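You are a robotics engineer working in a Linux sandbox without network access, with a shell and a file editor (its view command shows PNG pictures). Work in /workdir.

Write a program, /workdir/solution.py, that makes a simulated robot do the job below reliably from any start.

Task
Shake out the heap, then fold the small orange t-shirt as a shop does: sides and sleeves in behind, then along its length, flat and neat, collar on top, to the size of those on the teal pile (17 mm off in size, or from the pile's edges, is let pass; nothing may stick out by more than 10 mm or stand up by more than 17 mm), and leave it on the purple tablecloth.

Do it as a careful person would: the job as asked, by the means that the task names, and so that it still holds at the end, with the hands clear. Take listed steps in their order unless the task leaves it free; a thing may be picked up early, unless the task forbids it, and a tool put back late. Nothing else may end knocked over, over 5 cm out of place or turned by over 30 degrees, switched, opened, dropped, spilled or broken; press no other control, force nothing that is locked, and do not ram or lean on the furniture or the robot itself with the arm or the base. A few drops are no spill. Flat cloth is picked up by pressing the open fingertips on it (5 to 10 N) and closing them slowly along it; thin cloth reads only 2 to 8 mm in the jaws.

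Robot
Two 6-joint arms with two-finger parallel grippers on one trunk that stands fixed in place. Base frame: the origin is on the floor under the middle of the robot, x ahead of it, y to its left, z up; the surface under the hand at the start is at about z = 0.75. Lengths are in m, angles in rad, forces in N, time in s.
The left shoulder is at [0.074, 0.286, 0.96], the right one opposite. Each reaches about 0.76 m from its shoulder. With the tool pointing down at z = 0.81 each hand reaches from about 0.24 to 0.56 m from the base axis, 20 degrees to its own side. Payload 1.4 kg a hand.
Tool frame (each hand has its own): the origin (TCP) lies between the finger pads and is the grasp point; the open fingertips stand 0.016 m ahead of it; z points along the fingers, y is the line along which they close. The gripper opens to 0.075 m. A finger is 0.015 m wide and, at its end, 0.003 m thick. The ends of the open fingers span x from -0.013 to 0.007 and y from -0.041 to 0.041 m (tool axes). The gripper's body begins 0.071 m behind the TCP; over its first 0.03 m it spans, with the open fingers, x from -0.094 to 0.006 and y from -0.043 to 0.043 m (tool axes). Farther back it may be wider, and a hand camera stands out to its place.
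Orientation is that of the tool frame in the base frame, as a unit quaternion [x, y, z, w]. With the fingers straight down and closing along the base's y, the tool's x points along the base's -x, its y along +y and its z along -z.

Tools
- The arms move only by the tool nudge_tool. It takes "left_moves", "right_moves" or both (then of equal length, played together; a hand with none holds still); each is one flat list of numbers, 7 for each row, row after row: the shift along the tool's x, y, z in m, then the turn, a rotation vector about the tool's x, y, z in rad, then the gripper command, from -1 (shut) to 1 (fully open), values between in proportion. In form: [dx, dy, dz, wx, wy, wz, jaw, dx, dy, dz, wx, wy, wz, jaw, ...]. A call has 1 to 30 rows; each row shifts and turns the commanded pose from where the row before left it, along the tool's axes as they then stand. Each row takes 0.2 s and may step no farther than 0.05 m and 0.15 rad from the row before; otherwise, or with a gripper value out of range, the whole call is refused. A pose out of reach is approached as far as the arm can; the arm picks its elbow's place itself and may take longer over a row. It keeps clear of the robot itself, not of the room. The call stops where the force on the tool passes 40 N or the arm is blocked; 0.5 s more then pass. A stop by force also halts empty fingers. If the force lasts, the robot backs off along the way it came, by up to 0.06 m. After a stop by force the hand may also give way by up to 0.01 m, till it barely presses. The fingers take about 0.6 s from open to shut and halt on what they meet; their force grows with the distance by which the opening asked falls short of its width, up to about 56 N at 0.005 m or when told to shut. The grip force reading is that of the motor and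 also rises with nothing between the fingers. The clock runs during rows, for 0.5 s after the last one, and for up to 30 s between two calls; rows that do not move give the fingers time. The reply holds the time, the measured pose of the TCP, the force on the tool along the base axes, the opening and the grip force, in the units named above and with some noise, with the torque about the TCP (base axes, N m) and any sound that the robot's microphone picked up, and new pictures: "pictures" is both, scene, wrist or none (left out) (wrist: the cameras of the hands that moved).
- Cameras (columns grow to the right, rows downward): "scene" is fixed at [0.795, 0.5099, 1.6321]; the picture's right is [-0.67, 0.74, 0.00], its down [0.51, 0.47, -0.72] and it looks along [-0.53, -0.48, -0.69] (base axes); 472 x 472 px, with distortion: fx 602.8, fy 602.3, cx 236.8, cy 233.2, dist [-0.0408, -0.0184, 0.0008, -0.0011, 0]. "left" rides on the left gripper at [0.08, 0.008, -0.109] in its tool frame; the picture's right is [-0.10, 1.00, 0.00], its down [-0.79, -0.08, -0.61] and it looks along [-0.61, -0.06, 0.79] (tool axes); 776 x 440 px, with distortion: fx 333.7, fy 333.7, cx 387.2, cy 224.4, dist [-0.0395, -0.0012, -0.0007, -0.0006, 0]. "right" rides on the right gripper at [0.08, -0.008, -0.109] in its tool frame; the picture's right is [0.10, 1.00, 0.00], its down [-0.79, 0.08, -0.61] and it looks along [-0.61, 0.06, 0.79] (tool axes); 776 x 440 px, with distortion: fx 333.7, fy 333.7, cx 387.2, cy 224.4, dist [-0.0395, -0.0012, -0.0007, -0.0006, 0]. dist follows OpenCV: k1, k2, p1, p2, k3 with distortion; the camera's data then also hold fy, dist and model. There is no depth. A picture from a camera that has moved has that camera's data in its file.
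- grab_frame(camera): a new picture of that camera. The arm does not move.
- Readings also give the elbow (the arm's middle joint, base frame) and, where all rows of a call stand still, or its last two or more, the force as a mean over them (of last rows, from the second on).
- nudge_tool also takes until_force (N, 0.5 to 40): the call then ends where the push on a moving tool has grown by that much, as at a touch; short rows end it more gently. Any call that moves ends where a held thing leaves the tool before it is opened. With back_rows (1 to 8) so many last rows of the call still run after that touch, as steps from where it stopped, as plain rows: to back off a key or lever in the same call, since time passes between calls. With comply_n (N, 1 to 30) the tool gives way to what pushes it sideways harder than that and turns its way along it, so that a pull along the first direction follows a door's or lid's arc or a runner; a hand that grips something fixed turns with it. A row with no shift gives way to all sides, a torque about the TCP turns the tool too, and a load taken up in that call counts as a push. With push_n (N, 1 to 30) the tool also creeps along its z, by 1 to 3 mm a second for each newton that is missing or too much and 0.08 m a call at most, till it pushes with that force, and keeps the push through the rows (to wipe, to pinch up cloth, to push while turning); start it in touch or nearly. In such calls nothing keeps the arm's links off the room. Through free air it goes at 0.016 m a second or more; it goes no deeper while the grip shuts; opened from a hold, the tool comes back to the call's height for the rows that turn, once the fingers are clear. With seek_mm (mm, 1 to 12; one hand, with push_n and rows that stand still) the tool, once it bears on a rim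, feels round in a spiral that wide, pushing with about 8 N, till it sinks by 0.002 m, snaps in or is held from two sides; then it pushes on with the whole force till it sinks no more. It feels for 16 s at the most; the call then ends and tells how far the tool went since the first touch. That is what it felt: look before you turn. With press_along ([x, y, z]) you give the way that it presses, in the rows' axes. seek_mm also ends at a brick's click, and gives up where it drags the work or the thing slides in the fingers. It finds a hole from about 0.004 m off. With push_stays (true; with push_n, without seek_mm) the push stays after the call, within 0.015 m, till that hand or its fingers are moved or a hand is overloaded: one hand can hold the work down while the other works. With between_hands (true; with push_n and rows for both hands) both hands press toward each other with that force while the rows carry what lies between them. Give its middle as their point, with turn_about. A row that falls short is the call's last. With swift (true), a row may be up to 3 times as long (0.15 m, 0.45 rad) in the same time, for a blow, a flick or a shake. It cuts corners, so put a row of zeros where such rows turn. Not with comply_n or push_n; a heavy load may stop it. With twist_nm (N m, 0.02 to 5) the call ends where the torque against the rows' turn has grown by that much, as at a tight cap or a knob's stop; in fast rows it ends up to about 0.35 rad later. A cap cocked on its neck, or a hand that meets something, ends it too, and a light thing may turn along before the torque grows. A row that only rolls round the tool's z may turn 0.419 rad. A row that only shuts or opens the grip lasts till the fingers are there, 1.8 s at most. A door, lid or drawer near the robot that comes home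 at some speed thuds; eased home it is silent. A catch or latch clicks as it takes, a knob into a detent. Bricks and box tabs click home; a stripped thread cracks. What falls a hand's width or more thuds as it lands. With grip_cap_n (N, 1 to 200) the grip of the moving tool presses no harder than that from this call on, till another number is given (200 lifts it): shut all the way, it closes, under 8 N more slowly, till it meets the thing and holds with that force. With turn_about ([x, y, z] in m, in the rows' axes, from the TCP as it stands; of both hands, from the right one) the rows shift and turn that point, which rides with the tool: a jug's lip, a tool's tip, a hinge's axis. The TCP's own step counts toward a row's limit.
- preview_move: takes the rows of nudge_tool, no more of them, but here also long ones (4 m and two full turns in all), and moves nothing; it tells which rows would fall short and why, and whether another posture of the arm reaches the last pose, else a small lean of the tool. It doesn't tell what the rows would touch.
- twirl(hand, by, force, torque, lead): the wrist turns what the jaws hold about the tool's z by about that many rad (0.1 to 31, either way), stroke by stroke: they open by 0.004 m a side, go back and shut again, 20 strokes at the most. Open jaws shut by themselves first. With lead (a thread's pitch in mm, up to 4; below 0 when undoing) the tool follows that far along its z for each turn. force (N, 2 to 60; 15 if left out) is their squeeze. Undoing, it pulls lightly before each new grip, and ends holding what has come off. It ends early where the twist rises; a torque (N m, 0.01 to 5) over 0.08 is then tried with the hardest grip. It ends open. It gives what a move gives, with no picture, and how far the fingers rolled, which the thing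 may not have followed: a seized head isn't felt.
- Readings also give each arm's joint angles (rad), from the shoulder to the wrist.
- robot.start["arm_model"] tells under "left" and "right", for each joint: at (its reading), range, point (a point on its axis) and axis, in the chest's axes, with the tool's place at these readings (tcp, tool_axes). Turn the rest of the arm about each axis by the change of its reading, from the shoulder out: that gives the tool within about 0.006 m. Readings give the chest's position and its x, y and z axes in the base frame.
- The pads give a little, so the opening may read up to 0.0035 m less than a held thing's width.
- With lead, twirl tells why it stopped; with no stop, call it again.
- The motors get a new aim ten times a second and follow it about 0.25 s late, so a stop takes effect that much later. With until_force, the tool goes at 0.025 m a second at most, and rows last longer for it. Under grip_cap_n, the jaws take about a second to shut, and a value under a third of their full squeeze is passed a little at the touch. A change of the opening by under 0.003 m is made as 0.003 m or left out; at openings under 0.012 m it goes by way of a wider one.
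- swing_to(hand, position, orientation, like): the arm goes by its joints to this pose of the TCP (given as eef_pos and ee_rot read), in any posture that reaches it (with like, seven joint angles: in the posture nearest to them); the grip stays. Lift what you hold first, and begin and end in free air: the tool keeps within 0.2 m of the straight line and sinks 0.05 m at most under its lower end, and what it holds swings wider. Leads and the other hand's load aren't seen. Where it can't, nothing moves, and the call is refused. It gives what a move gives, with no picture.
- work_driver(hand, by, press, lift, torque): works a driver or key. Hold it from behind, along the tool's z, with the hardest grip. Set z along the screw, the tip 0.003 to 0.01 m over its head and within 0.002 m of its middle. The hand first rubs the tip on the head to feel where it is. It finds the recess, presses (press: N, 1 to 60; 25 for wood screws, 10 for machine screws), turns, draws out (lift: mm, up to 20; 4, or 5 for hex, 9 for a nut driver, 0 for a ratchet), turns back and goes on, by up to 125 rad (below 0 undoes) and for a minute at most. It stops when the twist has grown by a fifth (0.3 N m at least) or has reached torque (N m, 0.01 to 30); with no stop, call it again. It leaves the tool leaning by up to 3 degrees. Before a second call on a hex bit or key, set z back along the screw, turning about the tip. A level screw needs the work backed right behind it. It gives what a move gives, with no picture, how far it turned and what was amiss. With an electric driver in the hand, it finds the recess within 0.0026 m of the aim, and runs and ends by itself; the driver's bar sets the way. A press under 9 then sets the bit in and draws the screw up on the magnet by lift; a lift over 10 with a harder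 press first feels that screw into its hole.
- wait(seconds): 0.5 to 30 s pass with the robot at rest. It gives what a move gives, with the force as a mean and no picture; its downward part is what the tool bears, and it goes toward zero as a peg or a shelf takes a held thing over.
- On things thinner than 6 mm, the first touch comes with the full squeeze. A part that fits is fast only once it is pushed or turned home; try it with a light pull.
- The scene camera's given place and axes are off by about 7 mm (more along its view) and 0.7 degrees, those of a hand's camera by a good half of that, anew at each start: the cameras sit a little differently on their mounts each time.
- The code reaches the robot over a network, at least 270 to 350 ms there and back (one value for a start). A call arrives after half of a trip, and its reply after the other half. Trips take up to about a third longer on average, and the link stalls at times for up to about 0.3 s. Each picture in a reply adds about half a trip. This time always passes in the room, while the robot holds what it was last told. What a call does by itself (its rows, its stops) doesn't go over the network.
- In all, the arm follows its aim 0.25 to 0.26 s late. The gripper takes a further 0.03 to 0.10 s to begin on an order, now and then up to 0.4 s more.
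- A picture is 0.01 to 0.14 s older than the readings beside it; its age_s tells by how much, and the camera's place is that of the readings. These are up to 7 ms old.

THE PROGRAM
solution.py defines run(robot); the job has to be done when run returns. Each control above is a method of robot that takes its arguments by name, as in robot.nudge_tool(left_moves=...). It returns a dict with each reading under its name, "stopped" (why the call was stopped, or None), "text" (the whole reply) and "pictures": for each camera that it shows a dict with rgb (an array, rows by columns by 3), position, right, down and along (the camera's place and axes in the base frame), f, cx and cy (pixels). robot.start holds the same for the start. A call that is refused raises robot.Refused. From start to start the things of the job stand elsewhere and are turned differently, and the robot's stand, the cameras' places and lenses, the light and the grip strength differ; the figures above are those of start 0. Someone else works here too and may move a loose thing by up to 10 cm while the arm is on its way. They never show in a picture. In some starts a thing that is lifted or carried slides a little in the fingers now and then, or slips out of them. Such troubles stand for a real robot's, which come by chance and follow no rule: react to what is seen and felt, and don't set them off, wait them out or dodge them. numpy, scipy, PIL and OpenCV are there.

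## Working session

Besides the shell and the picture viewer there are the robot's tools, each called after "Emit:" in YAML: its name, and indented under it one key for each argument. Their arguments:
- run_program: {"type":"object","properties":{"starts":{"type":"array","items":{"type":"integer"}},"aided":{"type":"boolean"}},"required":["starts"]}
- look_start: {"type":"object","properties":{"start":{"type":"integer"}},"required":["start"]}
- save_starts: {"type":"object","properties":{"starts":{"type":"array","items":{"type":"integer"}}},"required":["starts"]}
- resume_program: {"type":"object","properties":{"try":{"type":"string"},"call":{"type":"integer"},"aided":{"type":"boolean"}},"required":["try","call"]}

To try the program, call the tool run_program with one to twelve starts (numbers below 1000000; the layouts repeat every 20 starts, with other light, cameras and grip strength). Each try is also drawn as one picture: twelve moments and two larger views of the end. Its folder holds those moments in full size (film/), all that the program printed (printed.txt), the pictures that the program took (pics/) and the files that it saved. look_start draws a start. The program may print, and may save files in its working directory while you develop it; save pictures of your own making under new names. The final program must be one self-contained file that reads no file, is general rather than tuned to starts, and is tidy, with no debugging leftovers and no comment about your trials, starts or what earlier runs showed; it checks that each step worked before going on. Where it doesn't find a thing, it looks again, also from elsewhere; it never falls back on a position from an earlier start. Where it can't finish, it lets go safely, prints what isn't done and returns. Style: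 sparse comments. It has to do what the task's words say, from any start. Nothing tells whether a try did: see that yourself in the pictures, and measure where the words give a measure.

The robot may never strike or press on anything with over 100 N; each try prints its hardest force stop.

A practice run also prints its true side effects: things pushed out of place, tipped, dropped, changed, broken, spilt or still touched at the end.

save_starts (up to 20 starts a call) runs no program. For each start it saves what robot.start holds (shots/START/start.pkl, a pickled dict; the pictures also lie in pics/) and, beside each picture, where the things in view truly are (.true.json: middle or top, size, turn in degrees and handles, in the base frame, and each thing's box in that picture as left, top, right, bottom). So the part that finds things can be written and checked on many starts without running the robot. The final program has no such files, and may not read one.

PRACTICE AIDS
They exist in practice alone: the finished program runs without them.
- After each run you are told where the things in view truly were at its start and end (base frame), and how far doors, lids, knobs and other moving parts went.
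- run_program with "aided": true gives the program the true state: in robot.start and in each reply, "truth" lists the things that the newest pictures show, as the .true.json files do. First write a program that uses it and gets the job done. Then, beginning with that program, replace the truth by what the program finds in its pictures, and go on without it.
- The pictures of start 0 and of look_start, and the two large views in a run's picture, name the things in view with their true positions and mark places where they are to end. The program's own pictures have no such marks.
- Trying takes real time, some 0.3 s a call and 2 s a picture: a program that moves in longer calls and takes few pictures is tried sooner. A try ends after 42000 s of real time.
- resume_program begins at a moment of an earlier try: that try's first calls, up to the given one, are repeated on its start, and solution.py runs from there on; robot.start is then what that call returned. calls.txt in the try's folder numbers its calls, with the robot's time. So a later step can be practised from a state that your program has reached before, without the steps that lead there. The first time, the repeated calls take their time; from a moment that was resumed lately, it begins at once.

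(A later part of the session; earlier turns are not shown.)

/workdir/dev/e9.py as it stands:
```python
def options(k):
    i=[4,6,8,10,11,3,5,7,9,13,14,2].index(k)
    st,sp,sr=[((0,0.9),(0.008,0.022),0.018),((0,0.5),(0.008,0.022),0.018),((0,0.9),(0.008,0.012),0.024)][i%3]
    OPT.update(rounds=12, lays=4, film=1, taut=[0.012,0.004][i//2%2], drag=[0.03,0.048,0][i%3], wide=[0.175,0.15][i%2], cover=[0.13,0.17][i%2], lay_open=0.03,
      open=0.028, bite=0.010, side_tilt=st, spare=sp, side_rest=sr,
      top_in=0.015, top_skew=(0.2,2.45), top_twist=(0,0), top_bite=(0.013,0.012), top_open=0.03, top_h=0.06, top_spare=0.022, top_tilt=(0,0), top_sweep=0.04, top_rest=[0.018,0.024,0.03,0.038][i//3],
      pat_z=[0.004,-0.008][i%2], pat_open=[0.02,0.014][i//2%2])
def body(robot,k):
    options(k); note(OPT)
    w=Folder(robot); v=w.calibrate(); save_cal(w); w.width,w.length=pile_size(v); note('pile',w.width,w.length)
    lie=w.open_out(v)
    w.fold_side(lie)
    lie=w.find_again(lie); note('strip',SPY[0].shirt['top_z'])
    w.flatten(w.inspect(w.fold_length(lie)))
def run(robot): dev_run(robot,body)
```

View /workdir/pics/a.png

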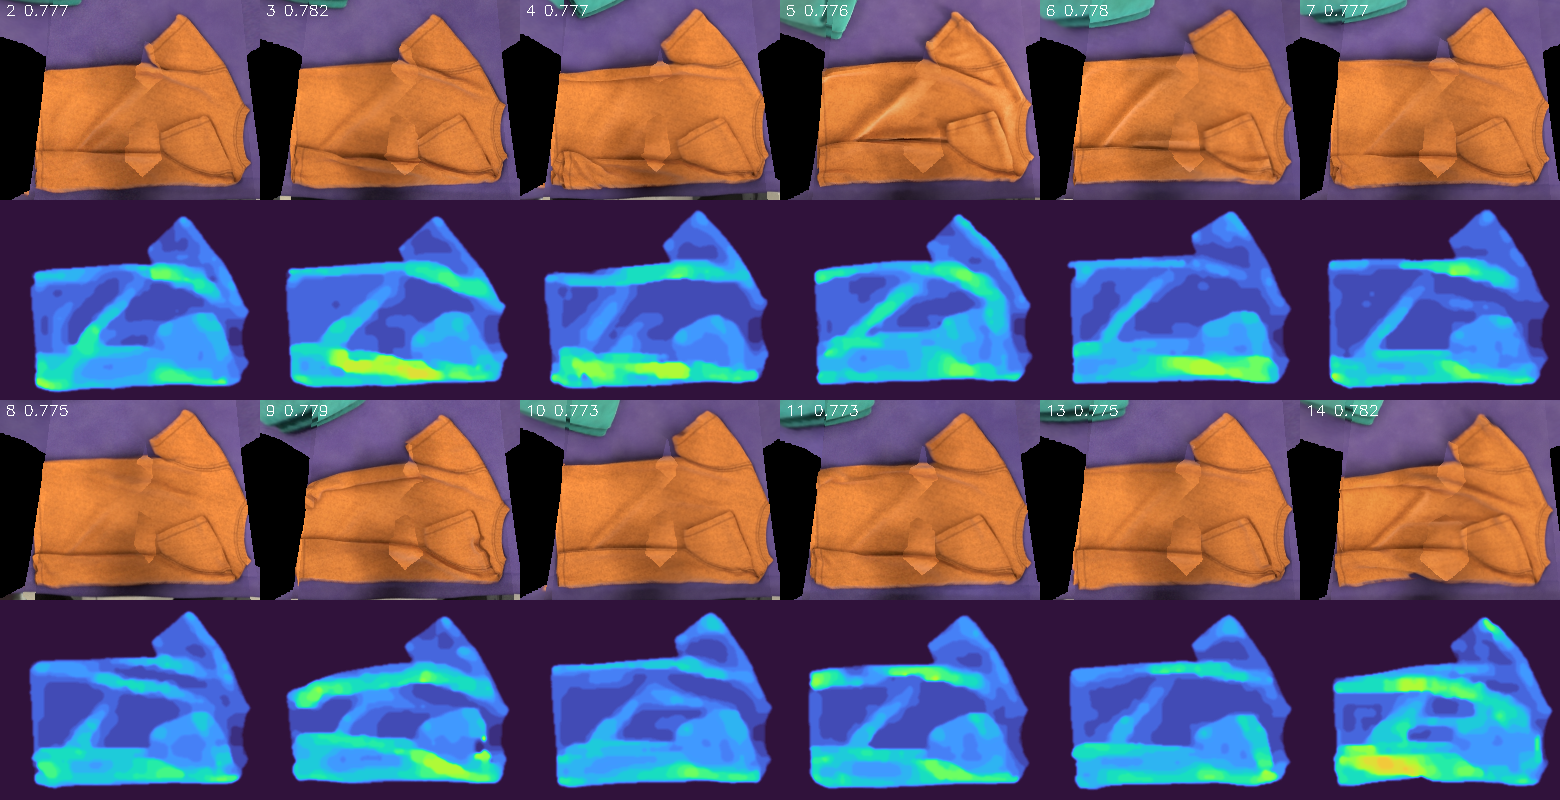

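```bash
cd /workdir/dev; ls; wc -l m_*.py e9.py; cat build.sh; cat m_rig.py
```

```text
base0.py
build.sh
cal
devtools.py
diag.npy
dv.py
e1.py
e2.py
e3.py
e4.py
e5.py
e6.py
e7.py
e8.py
e9.py
e_lib.py
ed.py
fake.py
kin.py
lib.py
m_cam.py
m_fold.py
m_hands.py
m_kin.py
m_map.py
m_open.py
m_rig.py
m_shape.py
old11
old12
old13
old14
sm.sh
st.py
t1.py
t2.py
t_acc.py
t_c3.py
t_c4.py
t_c5.py
t_c6.py
t_c7.py
t_c8.py
t_cal.py
t_cal2.py
t_kin.py
t_loc.py
t_over.py
t_p2.py
t_pile.py
t_probe.py
t_probe2.py
t_reach.py
t_roll.py
t_view.py
tl.py
v1.py
v2.py
v3.py
v4.py
v5.py
vis.py
  200 m_cam.py
  125 m_fold.py
  174 m_hands.py
   95 m_kin.py
  118 m_map.py
  183 m_open.py
  198 m_rig.py
  123 m_shape.py
   15 e9.py
 1231 total
#!/bin/bash
cd /workdir/dev; cat m_kin.py m_cam.py m_rig.py m_map.py $(ls m_shape.py 2>/dev/null) m_hands.py m_open.py $(ls m_fold.py 2>/dev/null) > lib.py
cat lib.py devtools.py $1 > ../solution.py; python3 -m py_compile ../solution.py; date


HAND_BALLS = np.array([[x, side * y, z, radius] for side in (1, -1) for x, y, z, radius in (
    [-0.005, 0.018, 0, 0.012], [-0.025, 0.018, -0.04, 0.022], [-0.005, 0.025, -0.087, 0.02], [-0.078, 0.022, -0.083, 0.021],
    [-0.044, 0.006, -0.12, 0.036], [-0.046, 0.003, -0.183, 0.05], [0.078, 0.008, -0.119, 0.016])])
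BODY_BOXES = np.array([[[-1, -0.43, 0.75], [0.172, 0.43, 0.885]], [[-1, -0.35, 0.75], [0.12, 0.35, 1.02]]])


class Setback(Exception):
    """A step did not work; the hands have to let go and look again."""


def grip_frame(yaw, lean=0.0):
    """Fingers down, the hand's camera facing along yaw, the fingertips leaning that way."""
    return turn(yaw * UP) @ turn([0, -lean, 0]) @ DOWN


def yaw_of(rot):
    return heading(-across(rot[:2, 1]))


def jaw_for(width):
    return float(np.clip(2 * width / 0.075 - 1, -1, 1))


def body_gap(p, rot):
    """The hand's distance from the trunk, or that of its body and camera from things on the table."""
    centres = (p + HAND_BALLS[:, :3] @ rot.T)[:, None]
    gaps = np.linalg.norm(centres - np.clip(centres, BODY_BOXES[:, 0], BODY_BOXES[:, 1]), axis=2) - HAND_BALLS[:, 3:]
    heights = centres[:, 0, 2] - HAND_BALLS[:, 3] - TABLE
    return min(gaps.min(), heights[HAND_BALLS[:, 2] < -0.05].min() - 0.02)


def gap_between(a, b):
    a, b = a[..., None, :], b[..., None, :, :]
    return np.min(np.linalg.norm(a[..., :3] - b[..., :3], axis=-1) - a[..., 3] - b[..., 3])


def between(a, b, share):
    return a[0] + (b[0] - a[0]) * share, a[1] @ turn(turn_of(a[1].T @ b[1]) * share)


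def distance(a, b):
    return np.linalg.norm(a[0] - b[0]), np.arccos(np.clip((np.sum(a[1] * b[1]) - 1) / 2, -1, 1))


class Rig:
    """Moves both arms through true poses in the base frame."""

    def __init__(self, robot):
        self.robot = robot
        self.state = robot.start
        self.arms = {h: Arm(self.state["arm_model"][h], self.state["chest position"]) for h in HANDS}
        self.flex = {h: Flex(self.arms[h]) for h in HANDS}
        self.jaw = {h: jaw_for(self.width(h)) if self.width(h) > 0.012 else -1.0 for h in HANDS}
        self.aim, self.sent, self.weave = {}, {}, None
        self.take_readings(HANDS)

    def reading(self, hand):
        return np.array(self.state[hand + "_eef_pos"]), Rotation.from_quat(self.state[hand + "_ee_rot"]).as_matrix()

    def joints(self, hand):
        return np.array(self.state[hand + "_joint angles"])[self.arms[hand].used]

    def width(self, hand):
        return self.state[hand + "_width"]

    def pose(self, hand):
        (p, rot), (error, shift) = self.reading(hand), self.flex[hand].motion(self.joints(hand))
        return error @ p + shift, error @ rot

    def take_readings(self, hands):
        for hand in hands:
            self.aim[hand], self.sent[hand] = self.pose(hand), self.reading(hand)

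    def view(self, hand):
        picture = self.state["pictures"].get(hand) or self.robot.grab_frame(camera=hand)["pictures"][hand]
        view = View(picture, hand, self.joints(hand), self.width(hand), self.flex[hand])
        if self.weave is not None:
            register(view, self.weave)
        return view

    def row(self, hand, p, rot, jaw, longest):
        still = p is self.aim[hand][0] and rot is self.aim[hand][1]
        self.aim[hand], self.jaw[hand] = (p, rot), jaw
        if still:
            return [0.0] * 6 + [jaw]
        flex, q = self.flex[hand], self.arms[hand].solve(p, rot)[0]
        error, shift = flex.motion(q - flex.joint_terms(q) @ flex.values[:-6])
        old, new = self.sent[hand], (error.T @ (p - shift), error.T @ rot)
        length, angle = distance(old, new)
        self.sent[hand] = new = between(old, new, min(1, longest / max(length, angle / 3, 1e-9)))
        return [float(x) for x in np.round([*old[1].T @ (new[0] - old[0]), *turn_of(old[1].T @ new[1]), jaw], 6)]

    def play(self, paths, **options):
        """Runs rows of (position, rotation, jaw)."""
        count = max(map(len, paths.values()))
        longest = 0.149 if options.get("swift") else 0.0498
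        for first in range(0, count, 30):
            moves = {h + "_moves": [x for i in range(first, min(count, first + 30))
                                    for x in self.row(h, *path[min(i, len(path) - 1)], longest)]
                     for h, path in paths.items()}
            self.state = self.robot.nudge_tool(**moves, **options)
            length, angle = np.max([distance(self.reading(h), self.sent[h]) for h in paths], axis=0)
            trouble = self.state["stopped"] or ("short by" in self.state["text"] and "a pose was out of reach")
            if not trouble and "push_n" not in options and (length > 0.035 or angle > 0.15):
                trouble = "a hand did not follow"
            if trouble or "push_n" in options:
                self.take_readings(paths)
            if trouble:
                raise Setback(trouble)

    def settle(self, goals, tolerance=0.0015):
        """Creeps on until the soft joints have really brought the hands to these points."""
        for _ in range(2):
            misses = {h: p - self.pose(h)[0] for h, p in goals.items()}
            misses = {h: np.clip(m, -0.008, 0.008) for h, m in misses.items() if np.linalg.norm(m * [0.4, 0.4, 1]) > tolerance}
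            if not misses:
                break
            self.play({h: [(self.aim[h][0] + miss, self.aim[h][1], self.jaw[h])] for h, miss in misses.items()})

    def can(self, hand, p, rot, margin=0.06):
        return self.arms[hand].reaches(p, rot, margin) and body_gap(p, rot) > 0.008 + 0.1 * margin

    def balls(self, hand, p, rot):
        """Centres and radii of balls that enclose the arm and the hand."""
        joints = self.arms[hand].chain(self.arms[hand].solve(p, rot)[0])[2]
        links = np.r_[np.linspace(joints[1], joints[2], 6), np.linspace(joints[2], joints[3], 6), joints[4:5]]
        return np.r_[np.c_[links, [0.042] * 6 + [0.038] * 6 + [0.047]], np.c_[p + HAND_BALLS[:, :3] @ rot.T, HAND_BALLS[:, 3]]]

    def reachable(self, hand, p, rot):
        """The given rotation, changed just enough for the arm to reach p."""
        outward = heading(p[:2] - self.arms[hand].base)
        axis = turn(outward * UP) @ [0, -1, 0]
        for share in np.linspace(0, 1, 11):
            base = between((p, rot), (p, grip_frame(outward)), share)[1]
            for lean in np.radians(sorted(range(-40, 130, 2), key=abs)):
                if self.can(hand, p, turn(axis * lean) @ base):
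                    return turn(axis * lean) @ base
        raise Setback(f"the {hand} hand cannot reach {np.round(p, 2)}")

    def blend(self, hand, a, b, shares):
        """Poses along a straight line, the wrist turning the way round that its limits allow."""
        base = self.arms[hand].base
        outward = np.array([heading(p[:2] - base) for p, _ in (a, b)])
        angles = Rotation.from_matrix([turn(-o * UP) @ rot @ DOWN for o, (_, rot) in zip(outward, (a, b))]).as_euler("YXZ")
        angles[:, 2] += outward
        for share in shares:
            p = a[0] + (b[0] - a[0]) * share
            out = heading(p[:2] - base) * UP
            yield p, turn(out) @ Rotation.from_euler("YXZ", [1 - share, share] @ angles - out).as_matrix() @ DOWN

    def follow(self, tracks, step, jaws=None, **options):
        """Thins out finely sampled poses to rows of at most the given step and runs them."""
        limit = np.array([step, 0.42 if options.get("swift") else 0.14])
        paths = {h: [self.aim[h]] for h in tracks}

        def stride(i):
            return np.max([distance(track[i], paths[h][-1]) / limit for h, track in tracks.items()])

        count = len(next(iter(tracks.values())))
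        for i in range(count):
            if i == count - 1 or stride(i + 1) > 1:
                parts = max(1, int(np.ceil(stride(i))))
                for hand, track in tracks.items():
                    paths[hand] += [between(paths[hand][-1], track[i], (k + 1) / parts) for k in range(parts)]
        jaws = {**self.jaw, **(jaws or {})}
        self.play({h: [(*pose, jaws[h]) for pose in path[1:]] for h, path in paths.items()}, **options)

    def move(self, ways, step=0.048, jaws=None, **options):
        """Straight lines through each hand's waypoints (position, wished rotation), in step with each other."""
        ways = {h: [self.aim[h]] + [(p, self.reachable(h, p, rot)) for p, rot in way] for h, way in ways.items()}
        tracks = {h: [] for h in ways}
        for k in range(1, len(next(iter(ways.values())))):
            span = max(np.dot(distance(way[k - 1], way[k]), [1, 0.3]) for way in ways.values())
            for hand, way in ways.items():
                for p, rot in self.blend(hand, way[k - 1], way[k], np.linspace(0, 1, 2 + int(8 * span / step))[1:]):
                    tracks[hand].append((p, rot if self.can(hand, p, rot, 0.02) else self.reachable(hand, p, rot)))
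        self.follow(tracks, step, jaws, **options)

    def swing(self, postures, jaws=None):
        """Goes by the joints, never lower than the way's lower end; one arm goes first where they would meet."""
        tracks = {h: [self.aim[h]] * 120 for h in HANDS}
        for hand, goal in postures.items():
            arm = self.arms[hand]
            track = [arm.chain(q)[:2] for q in np.linspace(arm.solve(*self.aim[hand])[0], goal, 120)]
            floor = min(track[0][0][2], track[-1][0][2])
            track = [(at(p, max(p[2], floor)), rot) for p, rot in track]
            tracks[hand] = [(p + max(0, 0.016 - body_gap(p, rot)) * np.array([1, 0, 1]), rot) for p, rot in track]
        best, widest = tracks, -np.inf
        for lead in (0, 50, -50, 120, -120)[:4 * len(postures) - 3]:
            timed = {h: t[:1] * max(0, -SIDE[h] * lead) + t + t[-1:] * max(0, SIDE[h] * lead) for h, t in tracks.items()}
            gap = min(gap_between(*(self.balls(h, *t[i]) for h, t in timed.items())) for i in range(10, 115 + abs(lead), 5))
            if gap > widest + 0.003:
                best, widest = timed, gap
            if widest > 0.03:
                break
        self.follow({h: best[h][1:] for h in postures}, 0.048, jaws)
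```

```bash
cd /workdir/dev; cat m_hands.py
```

```text
OVERVIEW = {"left": np.array([-0.24, 0.17, 0.91, 1.36, 0.55, 1.92]), "right": np.array([-0.77, -0.18, 1.91, 1.35, 0.6, 1.91])}
TOUCH = TABLE + TIP
OPENING = 0.044
GRIP_STYLES = sorted((np.sin(skew) ** 2 + 0.05 * (abs(skew) > 1.6) + lean ** 2, skew, lean)
                     for skew in np.radians(range(-180, 180, 10)) for lean in np.radians([0, 10, 20, 27, 33, 38, -10, -20]))


class Hands:
    """Looking, pinching, stretching and letting go."""

    def __init__(self, robot):
        self.rig = Rig(robot)
        self.holding = set()
        self.taken = {}
        self.sight = None

    def calibrate(self):
        rig = self.rig
        stations = [((0.42, 0.22, 1.2), -0.9, 0.2), ((0.56, 0.1, 1.0), -0.2, 0.3), ((0.46, 0.2, 0.98), -1.5, -0.1),
                    ((0.3, 0.16, 0.98), -0.6, -0.1), ((0.36, 0.1, 0.97), 0.2, -0.2), ((0.42, 0.12, 0.97), 0.7, -0.1)]
        for higher in (0, 0.03, 0.06):
            views = self.look()
            for (x, y, z), yaw, lean in stations:
                self.go({h: (np.array([x, SIDE[h] * (y + 0.06) - 0.06, z + higher]), grip_frame(SIDE[h] * yaw, lean)) for h in HANDS})
                views += [rig.view(h) for h in HANDS]
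            if calibrate(views, rig.flex) > 0.6:
                break
            rig.flex = {h: Flex(rig.arms[h]) for h in HANDS}
        else:
            raise Setback("the hands' cameras do not agree on the tablecloth")
        weaves = [weave_of(view) for view in views]
        rig.weave = np.float32(sum(weaves) / np.maximum(np.count_nonzero(weaves, axis=0), 1))
        for hand, arm in rig.arms.items():
            arm.limits = arm.limits + rig.flex[hand].values[:6, None]
        rig.take_readings(HANDS)
        return views

    def go(self, poses, jaws=None):
        rig = self.rig
        rig.swing({h: rig.arms[h].solve(p, rig.reachable(h, p, rot))[0] for h, (p, rot) in poses.items()}, jaws)

    def look(self, hands=HANDS):
        self.rig.swing({h: OVERVIEW[h] for h in hands}, dict.fromkeys(hands, -1.0))
        return [self.rig.view(h) for h in hands]

    def look_closely(self, centre, reach=0.15):
        centre, views = np.clip(centre, [0.31, -0.25], [0.4, 0.15]), []
        for ahead in (-0.04, 0.09):
            self.go({h: (at(centre + [ahead, SIDE[h] * reach], 1.02), grip_frame(-SIDE[h] * np.pi / 2, 0.05)) for h in HANDS},
                    dict.fromkeys(HANDS, -1.0))
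            views += [self.rig.view(h) for h in HANDS]
        return views

    def options(self, hand, corner, later):
        """The best ways to set the fingers on a corner: cost, and the poses there, above it and later on."""
        rig, p, found = self.rig, at(corner.grip, TOUCH), []
        if lookup(self.sight.room, p)[0] < 0.035:
            return []
        for cost, skew, lean in GRIP_STYLES:
            rot = grip_frame(corner.yaw + skew, lean)
            poses = [(p, rot), (p + 0.08 * UP, rot)]
            if len(found) < 30 and all(rig.can(hand, *pose, 0.08) for pose in poses):
                wished = poses + (later(hand, p, rot) if later else [])
                try:
                    poses = [(q, rig.reachable(hand, q, r)) for q, r in wished]
                except Setback:
                    continue
                found.append((cost + max(turn_of(a[1].T @ b[1]) ** 2 @ [1, 0.5, 2] for a, b in zip(poses, wished)), poses))
        return found

    def plan_grips(self, targets, later=None):
        rig = self.rig
        options = [[(cost, poses[0], np.array([rig.balls(h, *pose) for pose in poses]))
                    for cost, poses in self.options(h, corner, later)] for h, corner in targets.items()]
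        options += [[(0, None, rig.balls(h, *rig.aim[h]))] for h in self.holding]
        best = np.inf, None
        for choice in itertools.product(*options):
            costs, poses, balls = zip(*choice)
            gap = gap_between(*balls) if len(balls) == 2 else 1
            cost = sum(costs) + 25 * max(0, 0.04 - gap)
            if gap > 0.02 and cost < best[0]:
                best = cost, dict(zip(targets, poses))
        return best

    def take(self, targets, later=None, heaped=False, opening=OPENING):
        poses = self.plan_grips(targets, later)[1]
        if poses is None:
            raise Setback("the shirt is out of reach")
        hover = 0.12 if heaped else 0.08
        self.go({h: (p + hover * UP, rot) for h, (p, rot) in poses.items()}, dict.fromkeys(poses, jaw_for(opening)))
        for hand, (p, rot) in poses.items():
            view = self.rig.view(hand)
            shift, agreement = local_shift(self.sight.mask, view, targets[hand].tip)
            note("  hover", hand, p[:2], shift, round(agreement, 2), "yaw", round(np.degrees(heading(-rot[:, 0]))), "out", round(np.degrees(heading(targets[hand].outward))), "lean", round(np.degrees(np.arcsin(-rot[2, 0]))))  # DEV
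            if heaped:
                agreement = 1 - lookup(survey([view])[1], p)[0]
            if agreement < 0.65:
                raise Setback("the shirt is no longer where it was seen")
            if len(self.sight.views) <= 2:
                poses[hand] = p + at(shift, 0), rot
        self.taken.update(poses)
        self.holding |= set(poses)
        self.touch(poses, 6)
        self.pinch(poses)

    def touch(self, poses, force):
        rig = self.rig
        rig.move({h: [(p + 0.03 * UP, rot), (p + 0.002 * UP, rot)] for h, (p, rot) in poses.items()}, 0.025)
        rig.play({h: [(*rig.aim[h], rig.jaw[h])] * 4 for h in poses}, push_n=force)

    def close(self, hands, **options):
        rig = self.rig
        rig.play({h: [(*rig.aim[h], jaw_for(w)) for w in np.linspace(rig.width(h), 0, 6)[1:]] for h in hands}, **options)

    def pinch(self, hands):
        try:
            self.close(hands, push_n=6)
        except Setback:
            self.close(hands, push_n=5)

    def lift(self, shifts):
        self.rig.move({h: [(self.taken[h][0] + shift, self.taken[h][1])] for h, shift in shifts.items()}, 0.02)
        self.rig.take_readings(shifts)
        self.check_hold()

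    def check_hold(self):
        for hand in self.holding:
            if self.rig.width(hand) < 0.0007:
                raise Setback(f"the {hand} hand has lost the cloth")

    def carry(self, ways, step=0.048):
        self.rig.move(ways, step)
        self.check_hold()

    def shake(self, depth):
        rig = self.rig
        rig.play({h: [(rig.aim[h][0] - d * UP, rig.aim[h][1], -1.0) for d in [depth, 0] * 3] for h in self.holding}, swift=True)
        self.check_hold()

    def span(self):
        return np.linalg.norm(self.rig.pose("left")[0] - self.rig.pose("right")[0])

    def stretch(self):
        """Draws the hands apart until the cloth holds them back; returns the length of cloth between them."""
        rig = self.rig
        line = unit(rig.aim["left"][0] - rig.aim["right"][0])
        slack = np.linalg.norm(rig.aim["left"][0] - rig.aim["right"][0]) - self.span()
        while self.span() < 0.53:
            self.carry({h: [(rig.aim[h][0] + SIDE[h] * 0.018 * line, rig.aim[h][1])] for h in HANDS})
            lag = np.linalg.norm(rig.aim["left"][0] - rig.aim["right"][0]) - self.span() - min(slack, 0.004)
            note("  stretch", round(self.span(), 3), round(lag, 3))  # DEV
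            if lag > 0.012:
                break
        return self.span() - 0.035

    def let_go(self, ways=None, opening=OPENING):
        rig = self.rig
        hands, self.holding = self.holding, set()
        if hands:
            rig.play({h: [(*rig.aim[h], jaw_for(opening))] for h in hands})
            rig.move(ways or {h: [(rig.aim[h][0] + 0.08 * UP, rig.aim[h][1])] for h in hands}, 0.02)
            rig.take_readings(hands)

    def put_down(self):
        """Lowers whatever still hangs from the hands onto the middle of the table, and opens them."""
        aims = {h: self.rig.aim[h] for h in self.holding}
        try:
            if any(p[2] > TOUCH + 0.1 for p, _ in aims.values()):
                shift = np.array([0.34, -0.08, 0]) - np.mean([p for p, _ in aims.values()], axis=0)
                self.rig.move({h: [(at(p + shift, z), rot) for z in (p[2], TOUCH + 0.06)] for h, (p, rot) in aims.items()}, 0.03)
        finally:
            self.let_go()
```

```bash
cd /workdir/dev; cat m_open.py
```

```text
WIDE_ENDS = np.array([[0.245, 0.03], [0.28, -0.43]])
YAW_RANGE = {"left": (-1.8, 1.0), "right": (-1.6, 1.6)}
SLEEVE_END, SHOULDER_END, TO_HEM = np.array([0.235, -0.35]), np.array([0.24, -0.235]), np.array([0.0, 1.0])


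def easiest(choices):
    effort, *choice = min(choices, key=lambda c: c[0], default=(np.inf,))
    return choice if effort < np.inf else None


class Opener(Hands):
    """Gets the shirt from a heap to lying on its face, collar to the right, the near side folded in."""

    def __init__(self, robot):
        super().__init__(robot)
        self.tried = []
        self.width = self.length = None

    def facing_out(self, hand, xy, z):
        return at(xy, z), grip_frame(heading(np.subtract(xy[:2], self.rig.arms[hand].base)))

    def pick_up(self, targets, later=None, heaped=False):
        self.tried += [c.tip for c in targets.values()]
        self.take(targets, later, heaped)
        self.lift(dict.fromkeys(targets, 0.04 * UP))
        self.tried = []

    def effort(self, targets):
        """How awkward these grips are; those that have just failed count for more."""
        failures = max(sum(np.linalg.norm(c.tip - tip) < 0.025 for tip in self.tried) for c in targets.values())
        return self.plan_grips(targets)[0] + 3 * failures if failures < 2 else np.inf

    def shake_out(self, preferred):
        """Shakes the shirt from one corner, takes the end that hung lowest as well, and spreads it between the two."""
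        rated = [(c.fullness - np.linalg.norm(c.tip - self.sight.middle) - 0.3 * (c in preferred) + 0.03 * self.effort({h: c})
                  + 0.1 * (h == "left"), h, c) for c in self.sight.tips[:8] for h in HANDS]
        rating, hand, corner = min(rated, key=lambda r: r[0], default=(np.inf, None, None))
        if rating == np.inf:
            self.tried = []
            raise Setback("no corner of the shirt can be gripped")
        other = OTHER[hand]
        self.rig.swing({other: np.r_[-1.0, OVERVIEW[other][1:]]})
        self.pick_up({hand: corner}, heaped=True)
        top, end = {"left": ((0.44, -0.14), (0.31, 0.2)), "right": ((0.38, 0.06), (0.33, -0.33))}[hand]
        self.carry({hand: [self.facing_out(hand, (self.rig.aim[hand][0][:2] + top) / 2, 1.08), self.facing_out(hand, top, 1.3)]})
        self.shake(0.08)
        self.carry({hand: [self.facing_out(hand, top, 1.26), (at(end, 0.88), grip_frame(SIDE[hand] * 0.9))]}, 0.04)
        self.sight, along = Sight(self.look([other])), unit(np.subtract(top, end))
        tails = sorted(self.sight.tips, key=lambda c: 0.25 * c.fullness - (c.tip - end) @ along)[:3]
        tail = next((c for c in tails if self.effort({other: c}) < np.inf), None)
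        draw("tail", self.sight.views, self.sight.tips, [tail] if tail else [])  # DEV
        if tail is None:
            raise Setback("the shirt's other end is out of reach")
        self.pick_up({other: tail})
        self.spread()

    def untwisted(self):
        """The hands' rotations once the cloth between them runs from right to left."""
        turned = wrap(np.pi / 2 - heading(self.rig.aim["left"][0] - self.rig.aim["right"][0]))
        return {h: grip_frame(np.clip(yaw_of(self.rig.aim[h][1]) + turned, *YAW_RANGE[h])) for h in HANDS}

    def spread(self):
        centre, line, rots = WIDE_ENDS.mean(axis=0), unit(WIDE_ENDS[0] - WIDE_ENDS[1]), self.untwisted()
        self.carry({h: [(at(centre + [0.12, 0] + SIDE[h] * min(self.span(), 0.43) / 2 * line, 1.05), rots[h])] for h in HANDS})
        span = self.stretch()
        note("span", round(span, 3))  # DEV
        self.lay({h: centre + SIDE[h] * span / 2 * line for h in HANDS}, rots, 0.33)

    def lay(self, ends, rots, depth):
        """Shakes the hanging shirt, swings it forward and draws it back over the table."""
        rig = self.rig
        rots = {h: rig.reachable(h, at(ends[h], TOUCH), rots[h]) for h in HANDS}
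        forward, top = unit(across(ends["right"] - ends["left"])), depth + 0.04
        far = max(d for d in np.arange(0.2, depth + 0.13, 0.01)
                  if all(np.linalg.norm(at(ends[h] + d * forward, TOUCH + top) - rig.arms[h].points[1]) < 0.72 for h in HANDS))
        raised = {h: rig.reachable(h, at(ends[h] + far * forward, TOUCH + top), rots[h]) for h in HANDS}

        def through(*stations):
            return {h: [(at(ends[h] + ahead * forward, TOUCH + height), rot[h]) for ahead, height, rot in stations] for h in HANDS}

        self.carry(through((0.15, 0.2, rots), (far - 0.17, top + 0.04, raised)))
        self.shake(0.07)
        note("  hang", round(self.span(), 3), round(np.linalg.norm(ends["left"] - ends["right"]), 3))  # DEV
        if OPT["drag"]:
            self.carry(through((far - 0.03, top, raised), (far, depth - 0.015, raised)), 0.035)
            if OPT.get("film"): snap("hang", rig, ["scene"])  # DEV
            self.carry(through((far - 0.1, depth - 0.13, rots), (depth - 0.12, depth - 0.165, rots), (0.06, 0.04, rots),
                               (0, 0.008, rots)), OPT["drag"])
        else:
            self.carry(through((far, top, raised), (0.07, 0.04, rots), (0, 0.008, rots)))
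        self.let_go(through((0, 0.088, rots)), OPT["lay_open"])

    def lay_lengthwise(self, targets, points):
        """Hangs the shirt from a shoulder and the hem, and lays it on its other face."""
        span = np.linalg.norm(points[0] - points[1]) - 0.034 + OPT["taut"]
        right = SHOULDER_END if abs(points[0][0]) < 0.13 else SLEEVE_END
        ends = {"left": right + span * TO_HEM, "right": right}
        square = unit(targets["left"].tip - targets["right"].tip) @ TO_HEM > 0.9
        self.pick_up(targets, lambda hand, _, rot: [(at(ends[hand], TOUCH), rot)] if square else [])
        note("lengthwise", np.ravel(points), round(span, 3), round(self.span(), 3))  # DEV
        self.lay(ends, self.untwisted(), 0.255 + abs(points[0][0]))

    def lengthwise_grips(self, lie, shoulder_offset, hem_offset):
        """Pairs of a shoulder and the hem below it: effort, grips, and their points in the pattern."""
        sight = self.sight
        for side in (1, -1):
            top, hem = on_shoulder(side * shoulder_offset), on_hem(side * hem_offset)
            high = lie.around(on_shoulder(top[0] - 0.06 * side), 0.14, sight.mask).free_edge(top, (0, 1), sight.border)
            low = lie.around(HEM * [side, 1], 0.09, sight.mask).free_edge(hem, (0, -1), sight.border)
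            if hem_offset > 0.13 and (not low or lie.beyond(hem) > -0.04):
                hem = HEM * [side, 1]
                low = lie.free_corner(hem, sight.tips)
            if high and low and across(high.tip - low.tip) @ (low.tip - sight.middle) > 0:
                targets = {"left": low, "right": high}
                yield self.effort(targets), targets, (top, hem)

    def diagonal_grips(self, lie):
        tips = self.sight.tips
        for side in (1, -1):
            targets = {"left": lie.free_corner(HEM * [side, 1], tips), "right": lie.free_corner(SLEEVE * [-side, 1], tips)}
            if all(targets.values()) and abs(lie.beyond(HEM * [side, 1])) > 0.06:
                yield self.effort(targets), targets

    def side_line(self, lie, offset):
        return lie.values[:2] + np.array([[offset, HEM[1]], [offset, -0.03]]) @ lie.axes

    def near_edge(self, lie):
        return edge_between(self.sight.border, *self.side_line(lie, np.sign(lie.normal[0]) * self.width / 2), 0.04)

    def flaw(self, lie):
        """How far the first side's fold is from its place, and the rest from smooth; up to 1 is neat."""
        sight, far, edge = self.sight, [-np.sign(lie.normal[0]), 1], self.near_edge(lie)
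        outward = unit(across(edge[1] - edge[0]))
        neck = (lie.around(np.zeros(2), 0.11, sight.mask).values[:2] - edge[0]) @ outward
        side = (edge_between(sight.border, *lie.place(HALF[:2] * far), 0.03) - edge[0]) @ outward
        body = filled([lie.place(np.array([[0, -0.4], [0.135, -0.4], [0.135, -0.06], [0.09, -0.06], [0.09, -0.21], [0, -0.21]]) * far)])
        heights = relief(sight.views, sight.mask)[body]
        ridge = np.percentile(heights, 95) - np.percentile(heights, 20)
        note("flaw", "neck %.3f" % neck, side, np.percentile(heights, [20, 50, 95, 100]))  # DEV
        return max(abs(neck - self.width / 2) / 0.015, np.abs(side - self.width / 2 - 0.165).max() / 0.018, ridge / 0.011)

    def open_out(self, views=None):
        shaken = creased = False
        lays = 0
        for _ in range(OPT["rounds"]):
            try:
                self.put_down()
                self.sight = Sight(views or self.look())
                lie = recognise(self.sight.mask)
                note("look", round(lie.match, 3), "creased", lie.creased, "print", self.sight.printed, "open", SPY[0].shirt["lies_open"], round(self.sight.mask.sum() / FULL_AREA, 2), lie.values)  # DEV
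                draw("look", self.sight.views, self.sight.tips, polys=[lie.place(PATTERN)])  # DEV
                patience = 1 + max(0, lays - OPT["lays"] - 4) / 8
                if creased and abs(lie.normal[0]) > 0.98 and lie.match > 0.92 and not self.sight.printed:
                    self.sight = Sight(self.sight.views + self.look_closely(self.sight.middle, 0.17))
                    draw("laid", self.sight.views)  # DEV
                    lie = lie.refined(self.sight.mask)
                    if self.flaw(lie) < patience and lays >= OPT["lays"]:
                        return lie
                creased = False
                if _ == OPT["rounds"] - 1: break  # DEV
                known = shaken and lie.match > 0.84
                lies_open = known and self.sight.printed and self.sight.mask.sum() / FULL_AREA > 1 - OPT["cover"] * patience
                folding = lies_open and easiest(self.lengthwise_grips(lie, self.width / 2 + 0.016, self.width / 2))
                turning = known and not folding and easiest(self.lengthwise_grips(lie, OPT["wide"], 0.14))
                diagonal = known and not folding and not turning and easiest(self.diagonal_grips(lie))
                if folding or turning:
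                    self.lay_lengthwise(*(folding or turning))
                    creased, lays = bool(folding), lays + 1
                elif diagonal:
                    self.pick_up(*diagonal)
                    self.spread()
                else:
                    if not views:
                        self.sight = Sight(self.sight.views + self.look_closely(self.sight.middle))
                    self.shake_out([lie.free_corner(SLEEVE * [s, 1], self.sight.tips) for s in (1, -1) if lie.match > 0.78])
                    shaken = True
            except Setback as setback:
                note("SETBACK", setback)  # DEV
                creased = False
            views = None
        raise Setback("the shirt would not lie open")
```

```bash
cd /workdir/dev; cat m_fold.py; cat e9.py
```

```text
class Packet:
    """Measures of the folded shirt, whose collar points to the left."""

    def __init__(self, sight):
        self.centre, axes, size = rectangle(sight.border)
        order = np.argsort(np.abs(axes[:, 1]))
        self.axes, self.size = axes[order] * np.sign(np.diag(axes[order]))[:, None], size[order]
        self.printed = sight.printed
        self.heights = ndimage.grey_opening(relief(sight.views, sight.mask) * grown(sight.mask, -0.004), 4)
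        self.top, self.level = self.heights.max(), np.median(self.heights[sight.mask])
        u, v = ((sight.border - self.centre) @ self.axes.T).T
        sides = [(way * u)[(way * u > 0) & (np.abs(v) < 0.36 * self.size[1])] for way in (1, -1)]
        crease = -v[(v < 0) & (np.abs(u) < 0.4 * self.size[0])]
        self.sticks_out = max(self.size[[0, 0, 1]] / 2 - [np.median(edge) for edge in (*sides, crease)])
        self.collar_lead = v.max() - v[np.abs(u) > self.size[0] / 2 - 0.012].max()

    def humps(self, height):
        heights, found = blur(self.heights, 1) + self.heights, []
        while heights.max() > 2 * height and len(found) < 8:
            found.append(GRID[np.unravel_index(heights.argmax(), heights.shape)])
            heights[np.linalg.norm(GRID - found[-1], axis=2) < 0.028] = 0
        return found


class Folder(Opener):
    """Folds the shirt that lies on its face, its collar to the right."""

    def look_over(self, centre, reach=0.15):
        close = self.look_closely(centre, reach)
        self.sight = Sight(self.look() + close)

    def find_again(self, lie):
        self.look_over(lie.place([0, -0.21]), 0.17)
        shape = np.c_[np.clip(PATTERN[:, 0], -self.width / 2, self.width / 2), PATTERN[:, 1]]
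        lie = fit_lie(self.sight.mask, shape, angles=lie.values[2] + np.linspace(-0.6, 0.6, 9))
        note("again", round(lie.match, 3), lie.values)  # DEV
        draw("fold", self.sight.views, polys=[lie.place(lie.shape)])  # DEV
        return lie

    def fold_over(self, targets, line, height, rest, spare, opening, tilt, twist, sweep):
        """Carries the corners to their mirror images in the line."""
        rig = self.rig
        normal = unit(across(line[1] - line[0]))
        way = normal * np.sign((line[0] - targets["left"].grip) @ normal)

        def arc(hand, p, rot):
            travel = 2 * (line[0] - p[:2]) @ way - spare[hand]
            rise = np.clip(0.4 * travel, 0.03, height)
            run, poses = min(rise, 0.3 * travel), []
            sideways = np.sign((targets[OTHER[hand]].grip - p[:2]) @ across(way)) * across(way)
            start = p[:2] + 0.3 * opening * abs(rot[:2, 1] @ sideways) * sideways
            for ahead, z, share in ((0.008, 0.02, 0), (run, rise, 0.1), (travel / 2, rise, 0.5),
                                    (travel - 0.7 * run, rise, 0.9), (travel, rest, 1),
                                    (travel + sweep, rest + 0.003, 1), (travel + sweep, rest + 0.08, 0.3)):
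                change = turn(at(across(way), 0) * tilt[hand] * share) @ turn(UP * twist[hand] * share)
                z += 0.014 * abs((change @ rot)[2, 1])
                poses.append((at(start + ahead * way, TOUCH + z) + (rot - change @ rot)[:, 2] * TIP, change @ rot))
            return poses

        self.take(targets, arc, opening=opening)
        note("  widths", [rig.width(h) for h in HANDS]); snap("pinched", rig)  # DEV
        ways = {h: arc(h, *self.taken[h]) for h in HANDS}
        self.lift({h: ways[h][0][0] - self.taken[h][0] for h in HANDS})
        self.carry({h: ways[h][1:-2] for h in HANDS}, 0.02)
        rig.settle({h: ways[h][-3][0] for h in HANDS}, 0.003)
        note("  folded to", *[rig.pose(h)[0] for h in HANDS], *[ways[h][-3][0] for h in HANDS]); draw("held", [rig.view(h) for h in HANDS])  # DEV
        self.let_go({h: ways[h][-2:] for h in HANDS}, 0.028)

    def fold_side(self, lie):
        near, edge = np.sign(lie.normal[0]), self.near_edge(lie)
        outward = -near * lie.axes[0]
        note("line", edge.ravel(), ((edge - lie.values[:2]) @ lie.axes[0]))  # DEV
        hem = lie.free_edge(HEM * [-near, 1] + [0, 0.018], (-near, 0), self.sight.border)
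        cuff = lie.free_corner(SLEEVE * [-near, 1], self.sight.tips)
        if not hem or not cuff:
            raise Setback("a corner of the shirt is hidden")
        targets = {"left": Corner(hem.tip, outward, bite=OPT["bite"], skew=-np.pi / 2),
                   "right": Corner(cuff.tip - 0.006 * lie.axes[1], outward, bite=OPT["bite"] + 0.004, skew=-np.pi / 2)}
        self.fold_over(targets, edge + (self.width - 0.004) * outward, 0.08, OPT["side_rest"], dict(zip(HANDS, OPT["spare"])), OPT["open"],
                       dict(zip(HANDS, OPT["side_tilt"])), dict.fromkeys(HANDS, 0), 0.035)

    def fold_length(self, lie):
        border = self.sight.border
        edges = sorted((edge_between(border, *self.side_line(lie, s * self.width / 2)) for s in (1, -1)), key=lambda e: e[0, 0])
        along = unit(sum(e[1] - e[0] for e in edges))
        top = np.max(border @ along)
        note("edges", np.ravel(edges), "widths", np.linalg.norm(edges[0] - edges[1], axis=1), "len", np.ptp(border @ along))  # DEV
        targets = {}
        for hand, edge, other in zip(HANDS, edges, edges[::-1]):
            for inside in OPT["top_in"] + np.array([0, 0.007, 0.014, 0.021]):
                lane = border[np.abs((border - edge[1]) @ unit(other[1] - edge[1]) - inside) < 0.003]
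                targets[hand] = Corner(lane[np.argmax(lane @ along)], along, bite=OPT["top_bite"][hand == "right"], skew=OPT["top_skew"][hand == "right"])
                if targets[hand].grip[0] > 0.242:
                    break
        line = np.array([e[1] + (top - self.length - e[1] @ along) * along for e in edges])
        note("line", line.ravel())  # DEV
        self.fold_over(targets, line, OPT["top_h"], OPT["top_rest"], dict.fromkeys(HANDS, OPT["top_spare"]), OPT["top_open"],
                       dict(zip(HANDS, OPT["top_tilt"])), dict(zip(HANDS, OPT["top_twist"])), OPT["top_sweep"])
        return line.mean(axis=0) - self.length / 2 * along

    def inspect(self, centre):
        self.look_over(centre)
        packet = Packet(self.sight)
        draw("packet", self.sight.views); note("packet", packet.size, "out %.3f hem %.3f top %.3f med %.3f" % (packet.sticks_out, packet.collar_lead, packet.top, packet.level), SPY[0].shirt["top_z"], SPY[0].shirt["neck"][2], rectangle(np.array(SPY[0].shirt["corners"])[:, :2])[2])  # DEV
        return packet

    def pat(self, points, yaw, opening):
        """Presses lightly on each point with the left hand's fingertips."""
        rig, rot = self.rig, grip_frame(yaw)
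        self.go({"left": (at(points[0], TOUCH + 0.06), rot)}, {"left": jaw_for(opening)})
        rig.take_readings(["left"])
        rig.move({"left": [(at(p, TOUCH + z), rot) for p in points for z in (0.05, 0.008, OPT["pat_z"], 0.05)]}, 0.015)

    def flatten(self, packet):
        sideways, to_collar = packet.axes
        yaw, crease = heading(-to_collar), packet.centre - (packet.size[1] / 2 - 0.025) * to_collar
        self.pat([crease + s * sideways for s in (-0.013, 0.013, -0.04, 0.04)], yaw, 0.075)
        for _ in range(2):
            packet = self.inspect(packet.centre)
            if packet.top < 0.031:
                return packet
            self.pat(packet.humps(0.027), yaw, OPT["pat_open"])
        return self.inspect(packet.centre)
def options(k):
    i=[4,6,8,10,11,3,5,7,9,13,14,2].index(k)
    st,sp,sr=[((0,0.9),(0.008,0.022),0.018),((0,0.5),(0.008,0.022),0.018),((0,0.9),(0.008,0.012),0.024)][i%3]
    OPT.update(rounds=12, lays=4, film=1, taut=[0.012,0.004][i//2%2], drag=[0.03,0.048,0][i%3], wide=[0.175,0.15][i%2], cover=[0.13,0.17][i%2], lay_open=0.03,
      open=0.028, bite=0.010, side_tilt=st, spare=sp, side_rest=sr,
      top_in=0.015, top_skew=(0.2,2.45), top_twist=(0,0), top_bite=(0.013,0.012), top_open=0.03, top_h=0.06, top_spare=0.022, top_tilt=(0,0), top_sweep=0.04, top_rest=[0.018,0.024,0.03,0.038][i//3],
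      pat_z=[0.004,-0.008][i%2], pat_open=[0.02,0.014][i//2%2])
def body(robot,k):
    options(k); note(OPT)
    w=Folder(robot); v=w.calibrate(); save_cal(w); w.width,w.length=pile_size(v); note('pile',w.width,w.length)
    lie=w.open_out(v)
    w.fold_side(lie)
    lie=w.find_again(lie); note('strip',SPY[0].shirt['top_z'])
    w.flatten(w.inspect(w.fold_length(lie)))
def run(robot): dev_run(robot,body)
```

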